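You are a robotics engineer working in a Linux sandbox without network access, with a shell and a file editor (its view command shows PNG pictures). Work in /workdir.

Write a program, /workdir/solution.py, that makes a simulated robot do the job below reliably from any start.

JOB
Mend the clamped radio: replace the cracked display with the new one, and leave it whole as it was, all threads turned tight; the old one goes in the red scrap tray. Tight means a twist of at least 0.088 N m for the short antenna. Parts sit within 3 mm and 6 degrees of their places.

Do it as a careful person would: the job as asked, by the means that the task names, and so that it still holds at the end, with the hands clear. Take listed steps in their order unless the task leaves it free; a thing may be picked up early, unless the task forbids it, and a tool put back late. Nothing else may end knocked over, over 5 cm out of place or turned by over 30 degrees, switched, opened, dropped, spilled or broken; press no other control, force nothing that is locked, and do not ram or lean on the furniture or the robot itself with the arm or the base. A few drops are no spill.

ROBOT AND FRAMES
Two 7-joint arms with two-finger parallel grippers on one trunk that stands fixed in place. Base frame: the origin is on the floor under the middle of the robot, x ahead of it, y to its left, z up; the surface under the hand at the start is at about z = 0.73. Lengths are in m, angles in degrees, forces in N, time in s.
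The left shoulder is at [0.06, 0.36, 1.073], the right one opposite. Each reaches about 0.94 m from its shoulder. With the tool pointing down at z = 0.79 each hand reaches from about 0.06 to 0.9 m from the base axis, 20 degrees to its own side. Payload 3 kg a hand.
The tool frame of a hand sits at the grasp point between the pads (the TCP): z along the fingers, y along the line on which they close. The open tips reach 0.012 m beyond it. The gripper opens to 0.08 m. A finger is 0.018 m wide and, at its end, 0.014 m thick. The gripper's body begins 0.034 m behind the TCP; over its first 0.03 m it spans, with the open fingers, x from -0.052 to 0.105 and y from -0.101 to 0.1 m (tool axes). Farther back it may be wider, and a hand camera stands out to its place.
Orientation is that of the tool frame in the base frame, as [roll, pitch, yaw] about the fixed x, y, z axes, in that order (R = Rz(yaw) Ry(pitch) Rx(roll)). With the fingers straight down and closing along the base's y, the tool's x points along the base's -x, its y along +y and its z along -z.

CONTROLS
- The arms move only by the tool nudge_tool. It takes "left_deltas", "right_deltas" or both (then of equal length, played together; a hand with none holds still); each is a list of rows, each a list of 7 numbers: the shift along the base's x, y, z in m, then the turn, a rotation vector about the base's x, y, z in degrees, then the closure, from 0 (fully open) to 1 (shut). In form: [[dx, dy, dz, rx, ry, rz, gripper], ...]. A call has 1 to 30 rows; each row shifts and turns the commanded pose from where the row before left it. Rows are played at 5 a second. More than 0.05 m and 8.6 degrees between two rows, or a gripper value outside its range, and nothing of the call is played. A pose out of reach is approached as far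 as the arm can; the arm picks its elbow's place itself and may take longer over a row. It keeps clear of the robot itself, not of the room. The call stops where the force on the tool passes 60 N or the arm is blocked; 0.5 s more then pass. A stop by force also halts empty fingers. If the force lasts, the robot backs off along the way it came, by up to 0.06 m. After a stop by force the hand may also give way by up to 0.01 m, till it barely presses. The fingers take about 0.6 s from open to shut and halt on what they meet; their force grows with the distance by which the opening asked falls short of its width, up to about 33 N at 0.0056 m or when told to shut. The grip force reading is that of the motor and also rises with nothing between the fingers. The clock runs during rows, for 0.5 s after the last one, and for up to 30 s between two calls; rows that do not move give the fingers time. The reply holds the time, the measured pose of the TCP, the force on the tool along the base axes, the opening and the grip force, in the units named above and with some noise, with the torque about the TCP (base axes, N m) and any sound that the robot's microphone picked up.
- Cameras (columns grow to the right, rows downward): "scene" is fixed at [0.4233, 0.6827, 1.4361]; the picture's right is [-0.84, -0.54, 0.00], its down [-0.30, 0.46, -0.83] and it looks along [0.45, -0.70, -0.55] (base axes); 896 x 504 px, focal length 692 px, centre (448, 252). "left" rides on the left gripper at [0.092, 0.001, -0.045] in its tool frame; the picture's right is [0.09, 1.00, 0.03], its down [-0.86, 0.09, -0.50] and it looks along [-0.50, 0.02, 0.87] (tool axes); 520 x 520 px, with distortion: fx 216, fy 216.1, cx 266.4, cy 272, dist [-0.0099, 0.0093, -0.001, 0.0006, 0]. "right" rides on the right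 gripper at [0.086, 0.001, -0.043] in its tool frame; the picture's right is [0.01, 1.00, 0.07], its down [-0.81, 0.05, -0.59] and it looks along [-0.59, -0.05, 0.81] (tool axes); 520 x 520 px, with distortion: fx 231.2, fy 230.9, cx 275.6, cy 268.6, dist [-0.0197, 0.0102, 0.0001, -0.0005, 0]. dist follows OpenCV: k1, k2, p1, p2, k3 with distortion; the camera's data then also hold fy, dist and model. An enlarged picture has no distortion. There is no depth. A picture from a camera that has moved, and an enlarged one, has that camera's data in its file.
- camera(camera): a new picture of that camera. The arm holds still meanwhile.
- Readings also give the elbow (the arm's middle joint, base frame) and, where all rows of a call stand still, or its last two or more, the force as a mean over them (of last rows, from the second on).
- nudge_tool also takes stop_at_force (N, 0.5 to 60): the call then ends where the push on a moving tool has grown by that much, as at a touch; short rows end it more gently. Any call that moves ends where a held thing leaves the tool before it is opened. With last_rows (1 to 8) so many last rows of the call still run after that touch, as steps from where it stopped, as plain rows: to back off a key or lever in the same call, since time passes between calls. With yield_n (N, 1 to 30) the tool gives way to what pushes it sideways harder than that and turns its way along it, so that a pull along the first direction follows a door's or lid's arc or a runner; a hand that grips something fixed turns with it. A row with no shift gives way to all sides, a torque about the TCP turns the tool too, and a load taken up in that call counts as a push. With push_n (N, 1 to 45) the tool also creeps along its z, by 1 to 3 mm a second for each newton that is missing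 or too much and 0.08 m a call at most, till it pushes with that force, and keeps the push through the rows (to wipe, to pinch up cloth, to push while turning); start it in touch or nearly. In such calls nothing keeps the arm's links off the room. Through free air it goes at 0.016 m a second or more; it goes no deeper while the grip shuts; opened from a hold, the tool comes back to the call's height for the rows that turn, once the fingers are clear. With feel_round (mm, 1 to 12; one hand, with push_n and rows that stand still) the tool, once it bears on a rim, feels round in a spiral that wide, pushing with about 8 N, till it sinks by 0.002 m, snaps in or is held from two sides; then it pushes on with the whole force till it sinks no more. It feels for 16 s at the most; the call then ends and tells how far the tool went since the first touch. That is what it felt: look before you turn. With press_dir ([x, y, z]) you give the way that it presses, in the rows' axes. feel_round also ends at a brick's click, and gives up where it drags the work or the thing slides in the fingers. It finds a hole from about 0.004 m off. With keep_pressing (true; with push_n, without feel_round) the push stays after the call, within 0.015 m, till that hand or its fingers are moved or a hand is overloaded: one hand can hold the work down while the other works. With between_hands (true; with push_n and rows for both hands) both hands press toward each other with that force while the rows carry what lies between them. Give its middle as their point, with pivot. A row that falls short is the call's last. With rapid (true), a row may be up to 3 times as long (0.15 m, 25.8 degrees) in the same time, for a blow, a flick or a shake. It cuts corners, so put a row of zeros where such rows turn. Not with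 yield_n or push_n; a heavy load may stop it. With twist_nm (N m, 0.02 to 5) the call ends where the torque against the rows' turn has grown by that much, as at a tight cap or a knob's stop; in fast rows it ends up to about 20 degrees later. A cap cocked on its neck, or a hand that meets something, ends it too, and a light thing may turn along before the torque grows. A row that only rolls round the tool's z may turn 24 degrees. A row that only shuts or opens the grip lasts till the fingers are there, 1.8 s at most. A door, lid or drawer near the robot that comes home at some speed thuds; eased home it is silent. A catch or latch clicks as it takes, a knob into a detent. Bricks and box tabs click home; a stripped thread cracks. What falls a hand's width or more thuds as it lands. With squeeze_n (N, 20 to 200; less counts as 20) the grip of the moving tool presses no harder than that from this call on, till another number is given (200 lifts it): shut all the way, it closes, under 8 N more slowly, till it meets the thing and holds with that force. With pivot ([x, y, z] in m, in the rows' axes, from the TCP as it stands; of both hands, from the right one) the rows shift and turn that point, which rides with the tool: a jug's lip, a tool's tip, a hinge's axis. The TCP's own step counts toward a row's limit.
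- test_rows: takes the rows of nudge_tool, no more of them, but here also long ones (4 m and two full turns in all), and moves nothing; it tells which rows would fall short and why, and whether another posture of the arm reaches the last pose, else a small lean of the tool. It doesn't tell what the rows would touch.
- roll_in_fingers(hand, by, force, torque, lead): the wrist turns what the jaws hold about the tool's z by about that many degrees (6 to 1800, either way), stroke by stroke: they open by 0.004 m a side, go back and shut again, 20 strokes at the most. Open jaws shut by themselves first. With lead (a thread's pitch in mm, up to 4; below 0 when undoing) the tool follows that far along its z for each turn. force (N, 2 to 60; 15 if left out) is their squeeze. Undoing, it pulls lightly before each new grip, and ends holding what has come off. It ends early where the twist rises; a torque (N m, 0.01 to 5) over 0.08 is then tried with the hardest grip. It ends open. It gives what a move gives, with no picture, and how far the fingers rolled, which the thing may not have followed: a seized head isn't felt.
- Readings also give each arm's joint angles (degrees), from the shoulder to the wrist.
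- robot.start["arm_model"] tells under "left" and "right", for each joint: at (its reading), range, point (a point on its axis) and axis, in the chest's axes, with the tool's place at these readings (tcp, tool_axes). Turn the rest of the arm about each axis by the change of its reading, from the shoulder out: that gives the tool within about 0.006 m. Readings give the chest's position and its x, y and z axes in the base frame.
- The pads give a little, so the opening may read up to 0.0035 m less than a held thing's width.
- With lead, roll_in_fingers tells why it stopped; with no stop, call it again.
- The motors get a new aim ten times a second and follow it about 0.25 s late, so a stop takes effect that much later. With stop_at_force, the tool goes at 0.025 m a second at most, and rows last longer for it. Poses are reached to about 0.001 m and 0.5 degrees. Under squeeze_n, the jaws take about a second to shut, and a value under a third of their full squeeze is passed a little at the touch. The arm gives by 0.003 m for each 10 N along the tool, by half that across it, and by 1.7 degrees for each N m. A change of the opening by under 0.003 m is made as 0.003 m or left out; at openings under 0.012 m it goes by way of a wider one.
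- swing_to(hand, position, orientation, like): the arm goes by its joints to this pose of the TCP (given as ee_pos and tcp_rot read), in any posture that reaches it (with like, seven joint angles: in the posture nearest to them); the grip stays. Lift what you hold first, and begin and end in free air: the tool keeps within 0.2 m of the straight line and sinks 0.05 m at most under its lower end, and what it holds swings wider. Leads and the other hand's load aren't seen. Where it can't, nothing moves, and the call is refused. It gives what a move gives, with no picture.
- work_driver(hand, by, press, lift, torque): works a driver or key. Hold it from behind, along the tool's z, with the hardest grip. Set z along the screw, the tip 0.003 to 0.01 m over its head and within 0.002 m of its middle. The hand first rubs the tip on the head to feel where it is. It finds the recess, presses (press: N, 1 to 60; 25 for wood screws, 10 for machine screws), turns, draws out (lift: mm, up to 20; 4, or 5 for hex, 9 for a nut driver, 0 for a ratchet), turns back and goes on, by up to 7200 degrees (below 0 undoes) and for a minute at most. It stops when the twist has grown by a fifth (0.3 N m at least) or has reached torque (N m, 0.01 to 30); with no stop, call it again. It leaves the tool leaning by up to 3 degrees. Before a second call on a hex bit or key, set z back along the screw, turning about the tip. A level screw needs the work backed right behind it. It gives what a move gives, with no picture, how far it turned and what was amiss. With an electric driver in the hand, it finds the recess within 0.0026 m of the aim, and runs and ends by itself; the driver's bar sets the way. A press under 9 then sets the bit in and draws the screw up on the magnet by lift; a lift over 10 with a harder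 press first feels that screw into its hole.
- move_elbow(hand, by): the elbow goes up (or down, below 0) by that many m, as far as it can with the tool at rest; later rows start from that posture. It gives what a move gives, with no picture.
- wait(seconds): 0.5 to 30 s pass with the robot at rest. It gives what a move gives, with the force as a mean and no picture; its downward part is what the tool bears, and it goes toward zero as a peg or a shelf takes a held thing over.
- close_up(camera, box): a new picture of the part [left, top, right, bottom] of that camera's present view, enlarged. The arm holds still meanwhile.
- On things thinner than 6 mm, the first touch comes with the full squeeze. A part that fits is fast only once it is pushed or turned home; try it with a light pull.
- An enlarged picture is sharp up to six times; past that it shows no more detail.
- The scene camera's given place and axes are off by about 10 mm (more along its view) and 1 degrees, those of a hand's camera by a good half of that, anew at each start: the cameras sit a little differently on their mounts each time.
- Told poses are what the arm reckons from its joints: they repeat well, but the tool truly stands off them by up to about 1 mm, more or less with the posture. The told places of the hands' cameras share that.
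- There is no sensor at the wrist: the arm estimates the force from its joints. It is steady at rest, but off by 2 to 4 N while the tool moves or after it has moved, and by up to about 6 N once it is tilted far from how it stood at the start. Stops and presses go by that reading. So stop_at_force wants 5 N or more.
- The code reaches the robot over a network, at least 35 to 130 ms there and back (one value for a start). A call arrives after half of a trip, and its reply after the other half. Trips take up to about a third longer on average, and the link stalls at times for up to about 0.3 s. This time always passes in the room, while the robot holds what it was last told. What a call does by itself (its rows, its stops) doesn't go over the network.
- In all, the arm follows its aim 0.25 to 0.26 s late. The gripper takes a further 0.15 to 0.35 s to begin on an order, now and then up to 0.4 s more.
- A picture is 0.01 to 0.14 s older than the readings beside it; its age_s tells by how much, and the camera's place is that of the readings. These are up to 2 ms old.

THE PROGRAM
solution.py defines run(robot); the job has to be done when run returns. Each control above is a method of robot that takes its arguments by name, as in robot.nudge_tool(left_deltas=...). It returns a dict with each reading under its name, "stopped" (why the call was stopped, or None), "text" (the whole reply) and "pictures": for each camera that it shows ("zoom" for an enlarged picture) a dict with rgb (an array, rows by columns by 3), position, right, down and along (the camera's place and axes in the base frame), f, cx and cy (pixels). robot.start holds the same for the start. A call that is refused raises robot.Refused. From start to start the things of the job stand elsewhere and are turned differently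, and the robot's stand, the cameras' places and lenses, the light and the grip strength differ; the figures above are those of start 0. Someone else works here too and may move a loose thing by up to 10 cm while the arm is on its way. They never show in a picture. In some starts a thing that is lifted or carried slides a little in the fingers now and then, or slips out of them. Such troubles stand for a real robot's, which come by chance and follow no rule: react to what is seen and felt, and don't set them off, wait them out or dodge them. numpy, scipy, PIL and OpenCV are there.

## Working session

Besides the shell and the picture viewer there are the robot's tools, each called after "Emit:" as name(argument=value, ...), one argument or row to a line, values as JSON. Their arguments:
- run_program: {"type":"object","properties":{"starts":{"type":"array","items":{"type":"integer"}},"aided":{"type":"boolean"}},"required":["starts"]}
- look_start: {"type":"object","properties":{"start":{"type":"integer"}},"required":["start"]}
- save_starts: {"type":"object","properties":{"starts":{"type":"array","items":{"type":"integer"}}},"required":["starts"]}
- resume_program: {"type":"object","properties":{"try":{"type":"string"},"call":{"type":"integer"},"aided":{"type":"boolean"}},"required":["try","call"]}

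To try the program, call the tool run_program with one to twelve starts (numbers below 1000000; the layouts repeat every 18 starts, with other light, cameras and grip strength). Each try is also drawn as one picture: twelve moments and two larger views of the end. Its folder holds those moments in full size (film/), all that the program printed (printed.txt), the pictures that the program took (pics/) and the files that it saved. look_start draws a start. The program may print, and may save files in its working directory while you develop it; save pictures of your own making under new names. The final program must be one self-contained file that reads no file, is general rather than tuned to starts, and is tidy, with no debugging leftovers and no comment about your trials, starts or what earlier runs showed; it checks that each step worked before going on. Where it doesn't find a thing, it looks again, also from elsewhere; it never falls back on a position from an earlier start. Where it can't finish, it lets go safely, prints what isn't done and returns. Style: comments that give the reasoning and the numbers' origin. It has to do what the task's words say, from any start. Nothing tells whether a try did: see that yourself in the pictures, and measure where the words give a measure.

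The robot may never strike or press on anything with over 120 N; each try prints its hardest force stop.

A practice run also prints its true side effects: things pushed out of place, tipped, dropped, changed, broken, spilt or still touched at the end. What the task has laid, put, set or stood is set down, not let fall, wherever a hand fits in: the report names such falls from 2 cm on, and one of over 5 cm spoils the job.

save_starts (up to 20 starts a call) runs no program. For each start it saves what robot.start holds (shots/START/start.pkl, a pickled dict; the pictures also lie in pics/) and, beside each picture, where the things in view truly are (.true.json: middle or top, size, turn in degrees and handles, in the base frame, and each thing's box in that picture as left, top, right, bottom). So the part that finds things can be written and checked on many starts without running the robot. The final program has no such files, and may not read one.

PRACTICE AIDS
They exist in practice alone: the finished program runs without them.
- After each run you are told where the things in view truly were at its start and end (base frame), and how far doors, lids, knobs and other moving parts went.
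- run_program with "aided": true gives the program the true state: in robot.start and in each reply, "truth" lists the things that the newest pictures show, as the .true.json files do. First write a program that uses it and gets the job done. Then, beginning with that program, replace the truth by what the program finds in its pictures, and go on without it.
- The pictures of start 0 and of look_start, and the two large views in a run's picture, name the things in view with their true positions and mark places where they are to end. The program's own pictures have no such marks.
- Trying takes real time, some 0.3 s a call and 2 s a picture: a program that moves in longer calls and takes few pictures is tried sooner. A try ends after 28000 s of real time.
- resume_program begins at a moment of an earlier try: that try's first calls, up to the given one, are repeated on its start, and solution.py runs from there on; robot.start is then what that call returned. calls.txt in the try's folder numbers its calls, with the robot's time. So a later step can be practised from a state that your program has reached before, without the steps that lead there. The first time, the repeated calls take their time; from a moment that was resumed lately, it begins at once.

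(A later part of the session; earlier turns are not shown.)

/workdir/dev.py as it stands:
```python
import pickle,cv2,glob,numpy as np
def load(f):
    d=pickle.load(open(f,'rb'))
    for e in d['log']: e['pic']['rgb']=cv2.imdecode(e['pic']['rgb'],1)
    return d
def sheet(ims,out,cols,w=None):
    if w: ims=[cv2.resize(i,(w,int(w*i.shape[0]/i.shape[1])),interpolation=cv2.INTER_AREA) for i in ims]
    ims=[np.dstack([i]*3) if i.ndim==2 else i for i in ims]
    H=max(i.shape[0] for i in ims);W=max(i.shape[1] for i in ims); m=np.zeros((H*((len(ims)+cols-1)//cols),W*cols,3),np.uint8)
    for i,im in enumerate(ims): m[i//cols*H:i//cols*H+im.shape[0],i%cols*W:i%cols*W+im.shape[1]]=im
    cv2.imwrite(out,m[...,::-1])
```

View /workdir/pics/a.png

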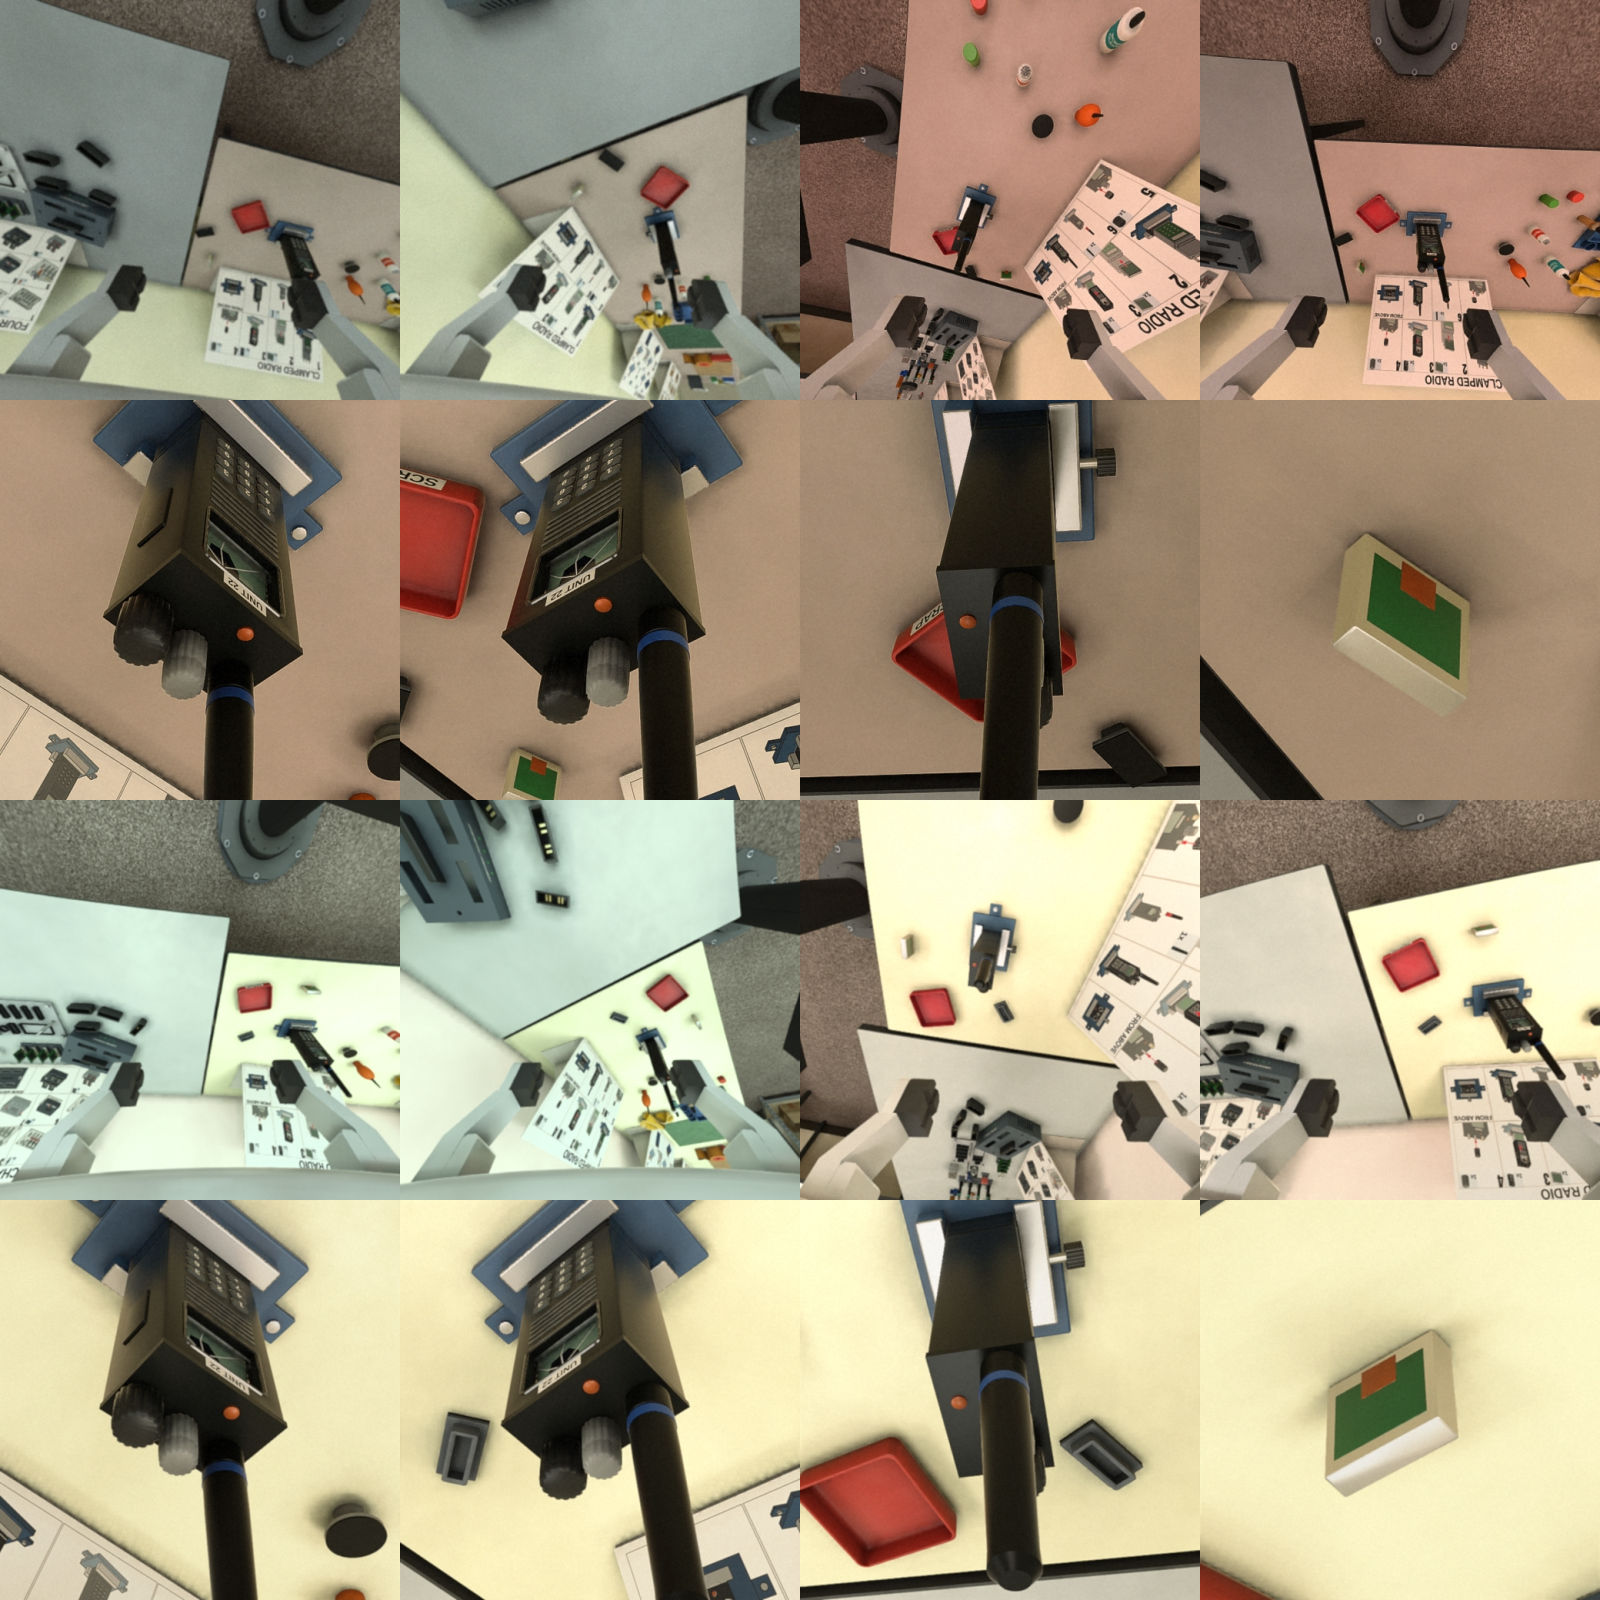

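```bash
cd /workdir; mkdir -p src; cat > src/a_geometry.py <<'EOF'
"""Mend the clamped radio: strip it, swap its display and build it up again."""
import itertools

import cv2
import numpy as np
from scipy import ndimage
from scipy.spatial.transform import Rotation

X, Y, Z = np.eye(3)


class Failed(Exception):
    """A step did not work, also after trying again."""


# ---------------------------------------------------------------------------
# Poses (4 x 4 matrices; metres and degrees)
# ---------------------------------------------------------------------------

def pose(place=(0, 0, 0), turn=(0, 0, 0)):
    """A pose from a place and a rotation vector."""
    T = np.eye(4)
    T[:3, :3] = cv2.Rodrigues(np.radians(np.asarray(turn, float)))[0]
    T[:3, 3] = place
    return T


def inv(T):
    out = np.eye(4)
    out[:3, :3] = T[:3, :3].T
    out[:3, 3] = -T[:3, :3].T @ T[:3, 3]
    return out


def apply(T, points):
    return np.asarray(points) @ T[:3, :3].T + T[:3, 3]


def shifted(T, by):
    return pose(by) @ T


def at_height(T, z):
    return shifted(T, (z - T[2, 3]) * Z)


def turn_between(A, B):
    """The rotation vector, in base axes, that turns A into B."""
    return Rotation.from_matrix(B[:3, :3] @ A[:3, :3].T).as_rotvec(degrees=True)


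def apart(A, B):
    """Distance and angle between two poses."""
    return np.linalg.norm(A[:3, 3] - B[:3, 3]), np.linalg.norm(turn_between(A, B))


def heading(vector):
    return np.degrees(np.arctan2(vector[1], vector[0]))


def wrap(angle):
    return (angle + 180) % 360 - 180


def tool_pose(place, yaw=0.0, tilt=0.0):
    """Fingers down with the camera looking toward yaw; tilt swings them that way too."""
    return pose(place, yaw * Z) @ pose(turn=(180 - tilt) * Y)


# ---------------------------------------------------------------------------
# Pictures
# ---------------------------------------------------------------------------

class View:
    """A picture with its camera: T has the picture's right, down and along as axes."""

    def __init__(self, picture, correction=np.eye(4)):
        self.rgb = np.asarray(picture["rgb"], np.uint8)
        axes = np.column_stack([picture[k] for k in ("right", "down", "along")])
        told = pose(picture["position"])
        told[:3, :3] = Rotation.from_matrix(axes).as_matrix()
        self.T = told @ correction
        self.f = np.array([picture["f"], picture.get("fy", picture["f"])], float)
        # The camera's data count from the picture's corner, arrays from a pixel's middle.
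        self.centre = np.array([picture["cx"], picture["cy"]]) - 0.5
        self.dist = picture.get("dist")
        self.size = np.array(self.rgb.shape[1::-1])
        self.usable = np.ones(self.rgb.shape[:2], np.uint8)

    def project(self, points):
        local = apply(inv(self.T), points)
        xy = local[..., :2] / np.maximum(local[..., 2:], 1e-3)
        if self.dist is not None:
            k1, k2, p1, p2, k3 = self.dist
            x, y = xy[..., 0], xy[..., 1]
            r2 = np.minimum(x * x + y * y, 4.0)  # the polynomial holds inside the picture only
            gain = 1 + r2 * (k1 + r2 * (k2 + r2 * k3))
            xy = np.stack([x * gain + 2 * p1 * x * y + p2 * (r2 + 2 * x * x),
                           y * gain + 2 * p2 * x * y + p1 * (r2 + 2 * y * y)], -1)
        return np.clip(xy * self.f + self.centre, -1e4, 1e4)

    def rays(self, pixels):
        xy = (np.asarray(pixels, float).reshape(-1, 2) - self.centre) / self.f
        if self.dist is not None:
            xy = cv2.undistortPoints(xy[:, None], np.eye(3), np.array(self.dist, float))[:, 0]
        rays = np.column_stack([xy, np.ones(len(xy))]) @ self.T[:3, :3].T
        return rays / np.linalg.norm(rays, axis=1, keepdims=True)

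    def on_level(self, pixels, z):
        """Where the rays through these pixels meet the height z."""
        rays = self.rays(pixels)
        return self.T[:3, 3] + rays * ((z - self.T[2, 3]) / np.minimum(rays[:, 2:], -1e-3))

    def scale_at(self, point):
        """Pixels per metre at a point."""
        return self.f[0] / max(apply(inv(self.T), point)[2], 0.02)


def sample(image, pixels, outside=0.0):
    """An image's values at pixels of any array shape, interpolated."""
    flat = np.asarray(pixels, np.float32).reshape(-1, 2)
    count = len(flat)
    width = min(max(count, 1), 4096)  # remap takes no more than 32767 a side
    flat = np.pad(flat, ((0, -max(count, 1) % width + (count == 0)), (0, 0)))
    values = cv2.remap(image, flat.reshape(-1, width, 2), None, cv2.INTER_LINEAR,
                       borderValue=(outside,) * 3)
    return values.reshape(-1, *image.shape[2:])[:count].reshape(*np.shape(pixels)[:-1], *image.shape[2:])
EOF
cat >> dev.py <<'EOF'
def use(*names,into=None):
    import inspect
    g=into if into is not None else inspect.stack()[1][0].f_globals
    for f in sorted(glob.glob('/workdir/src/*.py')):
        if not names or f.split('/')[-1][0] in names[0]: exec(compile(open(f).read(),f,'exec'),g)
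def sets(pat='runs/01[01]_*/data.pkl'): return sorted(glob.glob(pat),key=lambda f:int(f.split('start')[1].split('/')[0]))
np.set_printoptions(precision=4,suppress=True,linewidth=200)
EOF
cat > t_sfm.py <<'EOF'
from dev import *; use('a')
from scipy.optimize import least_squares
out={}
sift=cv2.SIFT_create(2500,contrastThreshold=0.02,enable_precise_upscale=True)
for f in sets():
    d=load(f); E=[e for e in d['log'] if e['side']=='left']
    V=[View(e['pic']) for e in E]; K=[sift.detectAndCompute(cv2.cvtColor(v.rgb,cv2.COLOR_RGB2GRAY),None) for v in V]
    M=[]
    for i,j in itertools.combinations(range(len(V)),2):
        if np.linalg.norm(V[i].T[:3,3]-V[j].T[:3,3])<0.03 or K[i][1] is None or K[j][1] is None or min(len(K[i][0]),len(K[j][0]))<3: continue
        m=[a for a,b in cv2.BFMatcher().knnMatch(K[i][1],K[j][1],k=2) if a.distance<0.75*b.distance]
        if len(m)<5: continue
        a=V[i].rays([K[i][0][x.queryIdx].pt for x in m])@V[i].T[:3,:3]; b=V[j].rays([K[j][0][x.trainIdx].pt for x in m])@V[j].T[:3,:3]
        M.append((i,j,a,b))
    def res(x):
        C=pose(x[:3]/1000,x[3:]); r=[]
        for i,j,a,b in M:
            A=V[i].T@C;B=V[j].T@C; ra=a@A[:3,:3].T; rb=b@B[:3,:3].T; t=B[:3,3]-A[:3,3]; t/=np.linalg.norm(t)
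            na=np.cross(t,ra); nb=np.cross(t,rb)
            r.append((na*rb).sum(1)/np.sqrt((na**2).sum(1)/V[j].f[0]**2+(nb**2).sum(1)/V[i].f[0]**2))
        return np.concatenate(r)
    x=np.zeros(6)
    for s in (4,1.5,0.5): x=least_squares(res,x,loss='cauchy',f_scale=s).x
    r=res(x); print(f,x,len(r),(abs(r)<1).sum(),np.median(abs(r[abs(r)<2])))
    out[f]=x
pickle.dump(out,open('sfm.pkl','wb'))
EOF
python3 t_sfm.py
```

```text
runs/010_start0/data.pkl [-2.1829 -6.0703  0.8979 -0.0389  0.2143  0.109 ] 2411 896 0.10554739750531314
runs/010_start1/data.pkl [ -6.567  -16.18    27.2964  -1.145    1.1426   1.0857] 3420 816 0.3186083874426801
runs/011_start2/data.pkl [-4.5797 -0.4553 -6.1187 -0.1555 -0.0238 -0.4509] 3643 1397 0.11714715796888324
runs/011_start3/data.pkl [ -1.8581   0.8529 -10.7876   0.3309   0.3146   0.1878] 2248 770 0.11798306516707388
runs/011_start4/data.pkl [ 1.3492  1.0638 -9.2542  0.3271 -0.0682  0.4353] 2318 815 0.12606966542350176
runs/011_start5/data.pkl [-5.2577 -8.1605 30.1547  0.1499 -0.4038  0.5842] 3362 1072 0.2805650870421622
runs/011_start6/data.pkl [-3.4459  5.179  -7.1933  0.4917 -0.153   0.3989] 2372 710 0.13892342081735828
runs/011_start8/data.pkl [ 1.6298 -6.167  -3.537  -0.4603 -0.0753 -0.1092] 2562 791 0.16048957288378748
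runs/011_start9/data.pkl [-0.7374  0.9356  1.6238 -0.4802 -0.6993 -0.1719] 3409 1373 0.0950359441057797
runs/011_start10/data.pkl [  0.439   -0.5836 -14.4649  -0.2711  -0.2327   0.1122] 2994 879 0.13495128094643546
runs/011_start11/data.pkl [-0.5855 -0.5796  2.1303  0.0574  0.6508 -0.3699] 2155 535 0.15025260256438824
runs/011_start12/data.pkl [-2.8899 -5.4967  1.7869  0.0252 -0.0578 -0.0682] 2071 782 0.12727983877646865
runs/010_start14/data.pkl [ 0.6874  1.2987 -7.3     0.755   0.5729  0.334 ] 3195 1133 0.09248119374560868
runs/010_start15/data.pkl [ 1.7009 -2.4497  0.9954 -0.3829  0.2618  0.8434] 4255 1814 0.0872812643637709
runs/011_start16/data.pkl [-0.8481  1.6467  0.1105  0.0962  0.0355 -0.648 ] 3090 1086 0.15426431494726098
runs/011_start17/data.pkl [ 1.9957 -3.1658  4.2568 -0.3486  0.2835  0.0332] 3163 1179 0.10206900544279376
```

```bash
cd /workdir; sed -i 's/        M.append((i,j,a,b))/        k=(a*b).sum(1)<np.cos(0.02); M.append((i,j,a[k],b[k]))/' t_sfm.py; python3 t_sfm.py | grep -E 'start(1|5|10)/'; cat > t_pad0.py <<'EOF'
from dev import *; use('a')
f='runs/010_start0/data.pkl'; d=load(f); x=pickle.load(open('sfm.pkl','rb'))[f]
E=[e for e in d['log'] if e['side']=='left' and e['tag']=='pad']
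pts={'A':[(205,318),(371,326)],'B':[(312,322),(269,317)],'C':[(265,404),(298,402)],'D':[(348,407),(214,393)],'E':[(290,172),(310,170)],'F':[(405,162),(201,142)],'G':[(305,153),(301,151)],'H':[(135,314),(439,331)]}
for k,uv in pts.items():
    A=np.zeros((3,3));b=np.zeros(3)
    for e,u,s in zip(E,uv,(-1,1)):
        v=View(e['pic'],pose(x[:3]/1000,x[3:])); T=pose(e['p']); T[:3,:3]=e['R']; v.T=inv(T)@v.T
        o=v.T[:3,3]*[1,s,1]-[0,e['gap']/2,0]; r=v.rays([u])[0]*[1,s,1]; P=np.eye(3)-np.outer(r,r); A+=P; b+=P@o
    print(k,np.linalg.solve(A,b)*1000)
print(v.T)
EOF
python3 t_pad0.py
```

```text
runs/010_start1/data.pkl [ -6.5705 -17.5342  28.8085  -1.1332   1.1566   1.0929] 3302 812 0.3177327867512353
runs/011_start5/data.pkl [-5.5383 -7.8049  5.3079 -0.1421 -0.1598  0.5703] 3217 1211 0.1251917047260508
runs/011_start10/data.pkl [  0.449   -0.5924 -14.4249  -0.2702  -0.2357   0.1151] 2854 870 0.1335306936665006
A [ 35.9377  -6.2167 -17.2082]
B [ 37.5404 -13.3971 -17.7234]
C [ 29.9056  -9.6028 -19.1709]
D [ 24.5229 -12.8281 -17.1749]
E [38.7108 -7.7174 -9.4647]
F [ 40.4487 -15.6996  -9.1569]
G [ 42.6958 -10.14   -10.4745]
H [ 37.2288  -2.7564 -17.764 ]
[[ 0.0858 -0.8621 -0.4994  0.0958]
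 [ 0.996   0.0859  0.0228 -0.0014]
 [ 0.0232 -0.4994  0.8661 -0.0416]
 [ 0.      0.      0.      1.    ]]
```

```bash
cd /workdir; cat >> t_pad0.py <<'EOF'
ims=[]
for e in E:
    v=View(e['pic'],pose(x[:3]/1000,x[3:])); T=pose(e['p']); T[:3,:3]=e['R']; v.T=inv(T)@v.T
    print(e['gap'],v.f,v.centre,v.T[:3,3]); im=v.rgb.copy()
    for s in (-1,1):
        for p in itertools.product((-.009,.009),(0,.009),(-.01,.012)):
            u=v.project(np.array([p[0],s*(p[1]+e['gap']/2),p[2]])); cv2.circle(im,tuple(u.astype(int).tolist()),3,(255,0,0),-1)
    ims.append(im)
sheet(ims,'pics/a.png',3,400)
EOF
python3 t_pad0.py | tail -3
```

```text
0.0801 [811.5 811.5] [ 799.7 -272.1] [ 0.0958 -0.0014 -0.0416]
0.0801 [830.1 830.1] [-117.9 -354.9] [ 0.0958 -0.0014 -0.0416]
0.0163 [708. 708.] [ 330.3 -233.3] [ 0.0957 -0.0014 -0.0416]
```

View /workdir/pics/a.png

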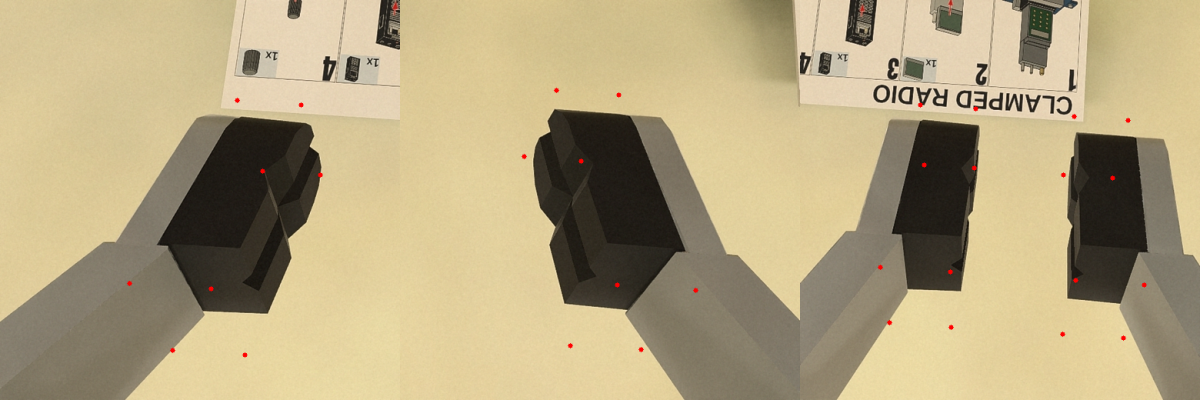

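```bash
cd /workdir; python3 - <<'EOF'
s=open('t_pad0.py').read().split('print(v.T)')[0]
s=s.replace("for k,uv in pts.items():","for k,u in dict(A=(121,303),B=(208,307),C=(140,375),D=(209,377),E=(152,175),F=(233,163),G=(156,156),H=(60,300)).items(): pts[k].append(u)\nfor k,uv in pts.items():").replace("(-1,1)):","(-1,1,-1)):")
open('t_pad0.py','w').write(s)
EOF
python3 t_pad0.py
```

```text
A [10.6512  8.102  -6.8814]
B [ 9.8462 -0.6969 -6.36  ]
C [-5.7222  6.8981 -7.0204]
D [-6.8846 -0.8022 -6.3899]
E [10.9232  8.0409  6.1464]
F [ 7.077  -0.9728 10.4239]
G [10.2632  8.1849  8.6109]
H [10.48   14.2999 -6.8741]
```

```bash
cd /workdir; python3 - <<'EOF'
s=open('src/a_geometry.py').read()
s=s.replace('''        self.usable = np.ones(self.rgb.shape[:2], np.uint8)
''','''        self.usable = np.zeros(self.rgb.shape[:2], np.uint8)
        self.usable[3:-3, 3:-3] = 1
        self.channels = {}

    def channel(self, name):
        """An image that is higher, by some tenths, on things of this colour."""
        if name not in self.channels:
            r, g, b = cv2.split(cv2.GaussianBlur(self.rgb.astype(np.float32), (0, 0), 0.7))
            grey = (r + g + b) / 3
            if name in ("dark", "light"):
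                image = np.sqrt(grey / 255) * (1 if name == "light" else -1)
            else:
                excess = {"red": r - np.maximum(g, b), "green": g - np.maximum(r, b), "blue": b - r}
                image = 0.5 * excess[name] / (grey + 30)  # the 30 keeps the grain of black quiet
            self.channels[name] = image
        return self.channels[name]

    def hide(self, points, margin=0.001):
        """Leave out what lies behind a convex body given by its corners."""
        hull = cv2.convexHull(np.round(self.project(points)).astype(np.int32))
        cv2.fillConvexPoly(self.usable, hull, 0)
        width = 1 + 2 * int(np.ceil(margin * self.scale_at(np.mean(points, 0))))
        cv2.polylines(self.usable, [hull], True, 0, width)
''')
open('src/a_geometry.py','w').write(s)
EOF
cat > src/b_fit.py <<'EOF'


# ---------------------------------------------------------------------------
# Fitting a model's edges to pictures
# ---------------------------------------------------------------------------

class Shape:
    """Convex solids, seen by their silhouettes, and flat marks, seen by their borders."""

    def __init__(self):
        self.points = np.zeros((0, 3))
        self.solids = []
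        self.marks = []

    def add(self, points):
        first = len(self.points)
        self.points = np.vstack([self.points, points])
        return np.arange(first, len(self.points))

    def solid(self, points, colour):
        """With no colour the solid only hides the others."""
        self.solids.append((self.add(points), colour))

    def mark(self, points, colour, closed=True):
        """The corners run anticlockwise as seen from outside."""
        self.marks.append((self.add(points), colour, closed))

    def join(self, other, T):
        index = self.add(apply(T, other.points))
        self.solids += [(index[i], colour) for i, colour in other.solids]
        self.marks += [(index[i], colour, closed) for i, colour, closed in other.marks]


class Outline:
    """Samples along the edges of a placed shape that one view should show."""

    def __init__(self, view, shape, points, spacing):
        pixels = view.project(points).astype(np.float32)
        hulls = [i[cv2.convexHull(pixels[i], clockwise=True, returnPoints=False)[:, 0]]
                 for i, _ in shape.solids]
        paths = [(np.append(hull, hull[0]), colour, n)
                 for n, (hull, (_, colour)) in enumerate(zip(hulls, shape.solids)) if colour]
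        for i, colour, closed in shape.marks:
            normal = np.cross(points[i[1]] - points[i[0]], points[i[2]] - points[i[1]])
            sight = view.T[:3, 3] - points[i[0]]
            if normal @ sight > 0.15 * np.linalg.norm(normal) * np.linalg.norm(sight):
                paths.append((np.append(i, i[0]) if closed else i, colour, None))
        self.view = view
        self.scale = view.scale_at(points.mean(0))
        rows, self.colours = [np.zeros((0, 8))], sorted({colour for _, colour, _ in paths})
        for path, colour, own in paths:
            steps = np.diff(pixels[path], axis=0)
            lengths = np.linalg.norm(steps, axis=1) + 1e-6
            ends = np.cumsum(lengths)
            count = int(np.clip(ends[-1] / (spacing * self.scale), 4, 400))
            along = (np.arange(count) + 0.5) * ends[-1] / count
            k = np.searchsorted(ends, along)
            share = 1 - (ends[k] - along) / lengths[k]
            at = pixels[path[k]] + share[:, None] * steps[k]
            outward = np.column_stack([-steps[k, 1], steps[k, 0]]) / lengths[k, None]
            keep = sample(view.usable, at) > 0
            if own is not None:
                for n, hull in enumerate(hulls):
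                    if n != own:
                        keep &= ~within(pixels[hull], at + 2 * outward)
            rows.append(np.column_stack([path[k], path[k + 1], share, at, outward,
                                         np.full(count, self.colours.index(colour))])[keep])
        rows = np.vstack(rows)
        self.first, self.second = rows[:, 0].astype(int), rows[:, 1].astype(int)
        self.share, self.outward, self.colour = rows[:, 2:3], rows[:, 5:7], rows[:, 7]

    def __len__(self):
        return len(self.first)

    def points(self, corners):
        return corners[self.first] * (1 - self.share) + corners[self.second] * self.share

    def values(self, pixels):
        """Each sample's own colour channel at pixels of shape (..., samples, 2)."""
        out = np.zeros(pixels.shape[:-1], np.float32)
        for n, colour in enumerate(self.colours):
            mine = self.colour == n
            out[..., mine] = sample(self.view.channel(colour), pixels[..., mine, :], np.nan)
        return out

    def nearest_edges(self, corners, reach):
        """The best edge across each sample, and whether it is a clear one."""
        at = self.view.project(self.points(corners))
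        half = max(3, int(reach * self.scale))
        offsets = np.arange(-half - 2, half + 3)
        across = at + offsets[:, None, None] * self.outward
        side = self.outward[:, ::-1] * (1.5, -1.5)
        profile = sum(self.values(across + n * side) for n in (-1, 0, 1)) / 3
        drop = np.nan_to_num(profile[:-2] - profile[2:])
        drop *= sample(self.view.usable, across[1:-1])
        nearness = 1 - 0.5 * (offsets[2:-2, None] / half) ** 2
        best = 1 + np.argmax(drop[1:-1] * nearness, axis=0)
        before, peak, after = (drop[best + n, np.arange(len(at))] for n in (-1, 0, 1))
        fine = np.clip(0.5 * (after - before) / np.maximum(2 * peak - before - after, 1e-6), -1, 1)
        clear = (peak > 0.025) & (peak >= before) & (peak >= after)  # grain gives up to 0.015
        return at + (offsets[1 + best] + fine)[:, None] * self.outward, clear


def score_shifts(views, shape, points, shifts, slack, spacing=0.003):
    """How well the shape, moved by each shift, shows in the views: 0 not at all, 1 fully.

    Its colour has to fall off from slack inside each edge to slack outside of it.
    """
    total, count = np.zeros(len(shifts)), 0
    for view in views:
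        outline = Outline(view, shape, points, spacing)
        if len(outline):
            at = view.project(outline.points(points) + shifts[:, None])
            step = outline.outward * max(1.5, slack * outline.scale)
            drop = np.nan_to_num(outline.values(at - step) - outline.values(at + step))
            total += np.tanh(drop / 0.12).sum(1)
            count += len(outline)
    return total / max(count, 12)


def fit(scenes, start, spread, reaches):
    """Least-squares fit of parameters to edges, searched in ever narrower bands.

    Each scene is (view, shape, place), where place(parameters) gives the shape's
    points in the base frame. spread is how far each parameter may lie from start.
    Returns the parameters and the share of the samples that lie on an edge.
    """
    start, spread = np.asarray(start, float), np.asarray(spread, float)
    x, support = np.zeros(len(start)), 0.0
    for reach in reaches:
        matches, clear = [], []
        for view, shape, place in scenes:
            corners = place(start + x * spread)
            outline = Outline(view, shape, corners, 0.001)
            if len(outline):
                edges, good = outline.nearest_edges(corners, reach)
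                matches.append((outline, place, edges))
                clear.append(good)
        if sum(map(len, clear)) < 10:
            return start, 0.0
        clear = np.concatenate(clear)

        def misfit(x):
            return np.concatenate([
                ((o.view.project(o.points(place(start + x * spread))) - edges) * o.outward).sum(1) / o.scale
                for o, place, edges in matches])

        error = misfit(x)
        slopes = np.column_stack([(misfit(x + 0.01 * e) - error) / 0.01 for e in np.eye(len(x))])
        step = np.zeros(len(x))
        for width in reach * np.array([0.6, 0.4, 0.25, 0.25, 0.25]):
            # An edge is good to about 0.15 mm; far ones belong to something else.
            weight = clear / (1 + ((error + slopes @ step) / width) ** 2) ** 2 / 0.00015 ** 2
            step = np.linalg.solve(slopes.T * weight @ slopes + np.eye(len(x)),
                                   -slopes.T @ (weight * error) - x)
        x = x + step
        support = np.mean(clear & (np.abs(error + slopes @ step) < 0.6 * reach))
    return start + x * spread, support


def grid(*axes):
    return np.stack(np.meshgrid(*axes, indexing="ij"), -1).reshape(-1, len(axes))


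def span(half, step):
    count = int(round(half / step))
    return np.arange(-count, count + 1) * step
EOF
cat >> dev.py <<'EOF'
def draw(view,shape,pts,g,im=None,col=(255,0,0),sp=0.0015):
    im=view.rgb.copy() if im is None else im
    o=g['Outline'](view,shape,pts,sp)
    for u,n in zip(view.project(o.points(pts)),o.outward):
        cv2.line(im,tuple(np.round(u).astype(int).tolist()),tuple(np.round(u+3*n).astype(int).tolist()),col,1)
    return im
EOF
cat > t_pad1.py <<'EOF'
from dev import *; use('ab')
S=pickle.load(open('sfm.pkl','rb'))
# per finger (y outward): tip inner, tip outer | E, A | A', C, D
G0=np.array([[7.5,0.5,10.3],[7.5,7,10.3],[9,8,6],[9,8,-6],[8,7,-6.5],[-7,7,-6.5],[-8,6.3,-6.5],[-8,0.7,-6.5]])
def mk():
    sh=Shape()
    for s in (-1,1):
        P=G0*[1,s,1]
        for a in (0,2,4,6): sh.mark(P[a:a+2][::s],'dark',False)
    return sh
import re
src=open('src/b_fit.py').read()
EOF
python3 - <<'EOF'
s=open('/workdir/src/b_fit.py').read()
s=s.replace('''    def mark(self, points, colour, closed=True):
        """The corners run anticlockwise as seen from outside."""
        self.marks.append((self.add(points), colour, closed))
''','''    def mark(self, points, colour, closed=True):
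        """The corners run anticlockwise as seen from outside; two make a lone edge."""
        self.marks.append((self.add(points), colour, closed))
''')
s=s.replace('''            normal = np.cross(points[i[1]] - points[i[0]], points[i[2]] - points[i[1]])
            sight = view.T[:3, 3] - points[i[0]]
            if normal @ sight > 0.15''','''            normal = np.cross(points[i[1]] - points[i[0]], points[i[-1]] - points[i[1]])
            sight = view.T[:3, 3] - points[i[0]]
            if normal @ sight >= 0.15''')
s=s.replace('''class Outline:''','''def within(hull, pixels):
    """Which pixels lie inside a convex polygon that runs anticlockwise in the picture."""
    sides = np.roll(hull, -1, 0) - hull
    away = pixels[:, None] - hull
    return (sides[:, 0] * away[..., 1] - sides[:, 1] * away[..., 0] <= 0).all(1)


class Outline:''')
open('/workdir/src/b_fit.py','w').write(s)
EOF
cat > t_pad1.py <<'EOF'
from dev import *; use('ab')
S=pickle.load(open('sfm.pkl','rb'))
G0=np.array([[7.5,0.5,10.3],[7.5,7,10.3],[9,8,6],[9,8,-6],[8,7,-6.5],[-7,7,-6.5],[-8,6.3,-6.5],[-8,0.7,-6.5]])
def pts(G,gap): return np.vstack([((G[n]/1000+[0,gap/2,0])*[1,s,1])[::-s] for n,s in enumerate((-1,1))])
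G=np.array([G0,G0]); sh=Shape()
for a in pts(G,0.08).reshape(-1,2,3): sh.mark(a,'dark',False)
D=[]
for f in sets():
    if 'start1/' in f: continue
    d=load(f); x=S[f]; vs=[]
    for e in d['log']:
        if e['side']=='left' and e['tag']=='pad':
            v=View(e['pic'],pose(x[:3]/1000,x[3:])); T=pose(e['p']); T[:3,:3]=e['R']; v.T=inv(T)@v.T; vs.append((v,e['gap']))
    for v,_ in vs: v.T=vs[0][0].T
    D.append(vs)
C=[]
for vs in D:
    sft=grid(span(.004,.001),span(.002,.001),span(.004,.001)); sc=sum(score_shifts([v],sh,pts(G,g),sft,0.001,0.001) for v,g in vs)
    C.append([*sft[sc.argmax()],0,0,0])
C=np.array(C)
for it in range(6):
    xs,q=fit([(v,sh,lambda x,g=g,c=c:apply(pose(c[:3],c[3:]),pts(x.reshape(2,8,3),g))) for vs,c in zip(D,C) for v,g in vs],G.ravel(),np.ones(48),[0.001,0.0005] if it==0 else [0.0003]); G=xs.reshape(2,8,3)
    Q=[]
    for n,vs in enumerate(D):
        C[n],q=fit([(v,sh,lambda c,g=g:apply(pose(c[:3],c[3:]),pts(G,g))) for v,g in vs],[*C[n,:3],0,0,0],[.003]*3+[0.02 if it<5 else 2]*3,[0.0006,0.0003,0.0003]); Q.append(q)
    m=np.median(C[:,:3],0); C[:,:3]-=m; G=G+m*1000*np.array([[[1,-1,1]],[[1,1,1]]])
print(np.round(np.column_stack([C*[1000,1000,1000,1,1,1],Q]),2)); print(np.round(np.hstack(G),2))
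sheet([draw(v,sh,apply(pose(C[n,:3],C[n,3:]),pts(G,g)),globals()) for n in (0,) for v,g in D[n]],'pics/a.png',3,400)
EOF
python3 t_pad1.py
```

```text
[[-0.5   0.71 -0.32  0.06 -0.18  0.45  0.72]
 [ 0.    0.8   0.    0.16 -0.44  0.26  0.75]
 [-0.47  0.05 -4.11  0.13  0.1   0.41  0.74]
 [-0.08  0.87  0.46  0.33 -0.25  0.41  0.73]
 [-1.18 -0.04  0.51 -0.29 -0.44 -0.68  0.71]
 [-0.65  0.24 -0.85 -0.09 -0.03 -0.06  0.67]
 [ 0.08 -0.34  4.2  -0.01 -0.31  0.05  0.76]
 [ 0.81 -0.12  1.05  0.08 -0.13 -0.11  0.74]
 [-0.51 -0.06 -1.09 -0.38  0.06 -0.64  0.69]
 [ 0.7   0.2  -0.71  0.04 -0.08  0.    0.77]
 [ 0.51 -0.37  4.7  -0.08 -0.48  0.04  0.68]
 [ 0.2   0.17  1.61 -0.36  0.29 -0.49  0.65]
 [ 0.01 -0.35  1.29  0.07  0.25  0.24  0.73]
 [-0.15 -0.81 -0.44 -0.15  0.27 -0.82  0.66]
 [ 0.33  0.   -1.11  0.12  0.15  0.07  0.76]]
[[ 9.6   0.45  9.61  8.87  0.63  9.99]
 [ 9.4   6.97  9.88  9.77  7.13  9.47]
 [10.03  8.77  5.69  9.15  9.3   5.62]
 [10.18  8.74 -6.31  9.18  9.24 -6.39]
 [10.52  7.2  -6.69 10.5   7.89 -5.95]
 [-4.49  7.18 -6.7  -4.5   7.87 -6.01]
 [-6.2   6.26 -6.33 -5.54  6.37 -6.6 ]
 [-5.99  0.66 -6.27 -5.51  0.77 -6.48]]
```

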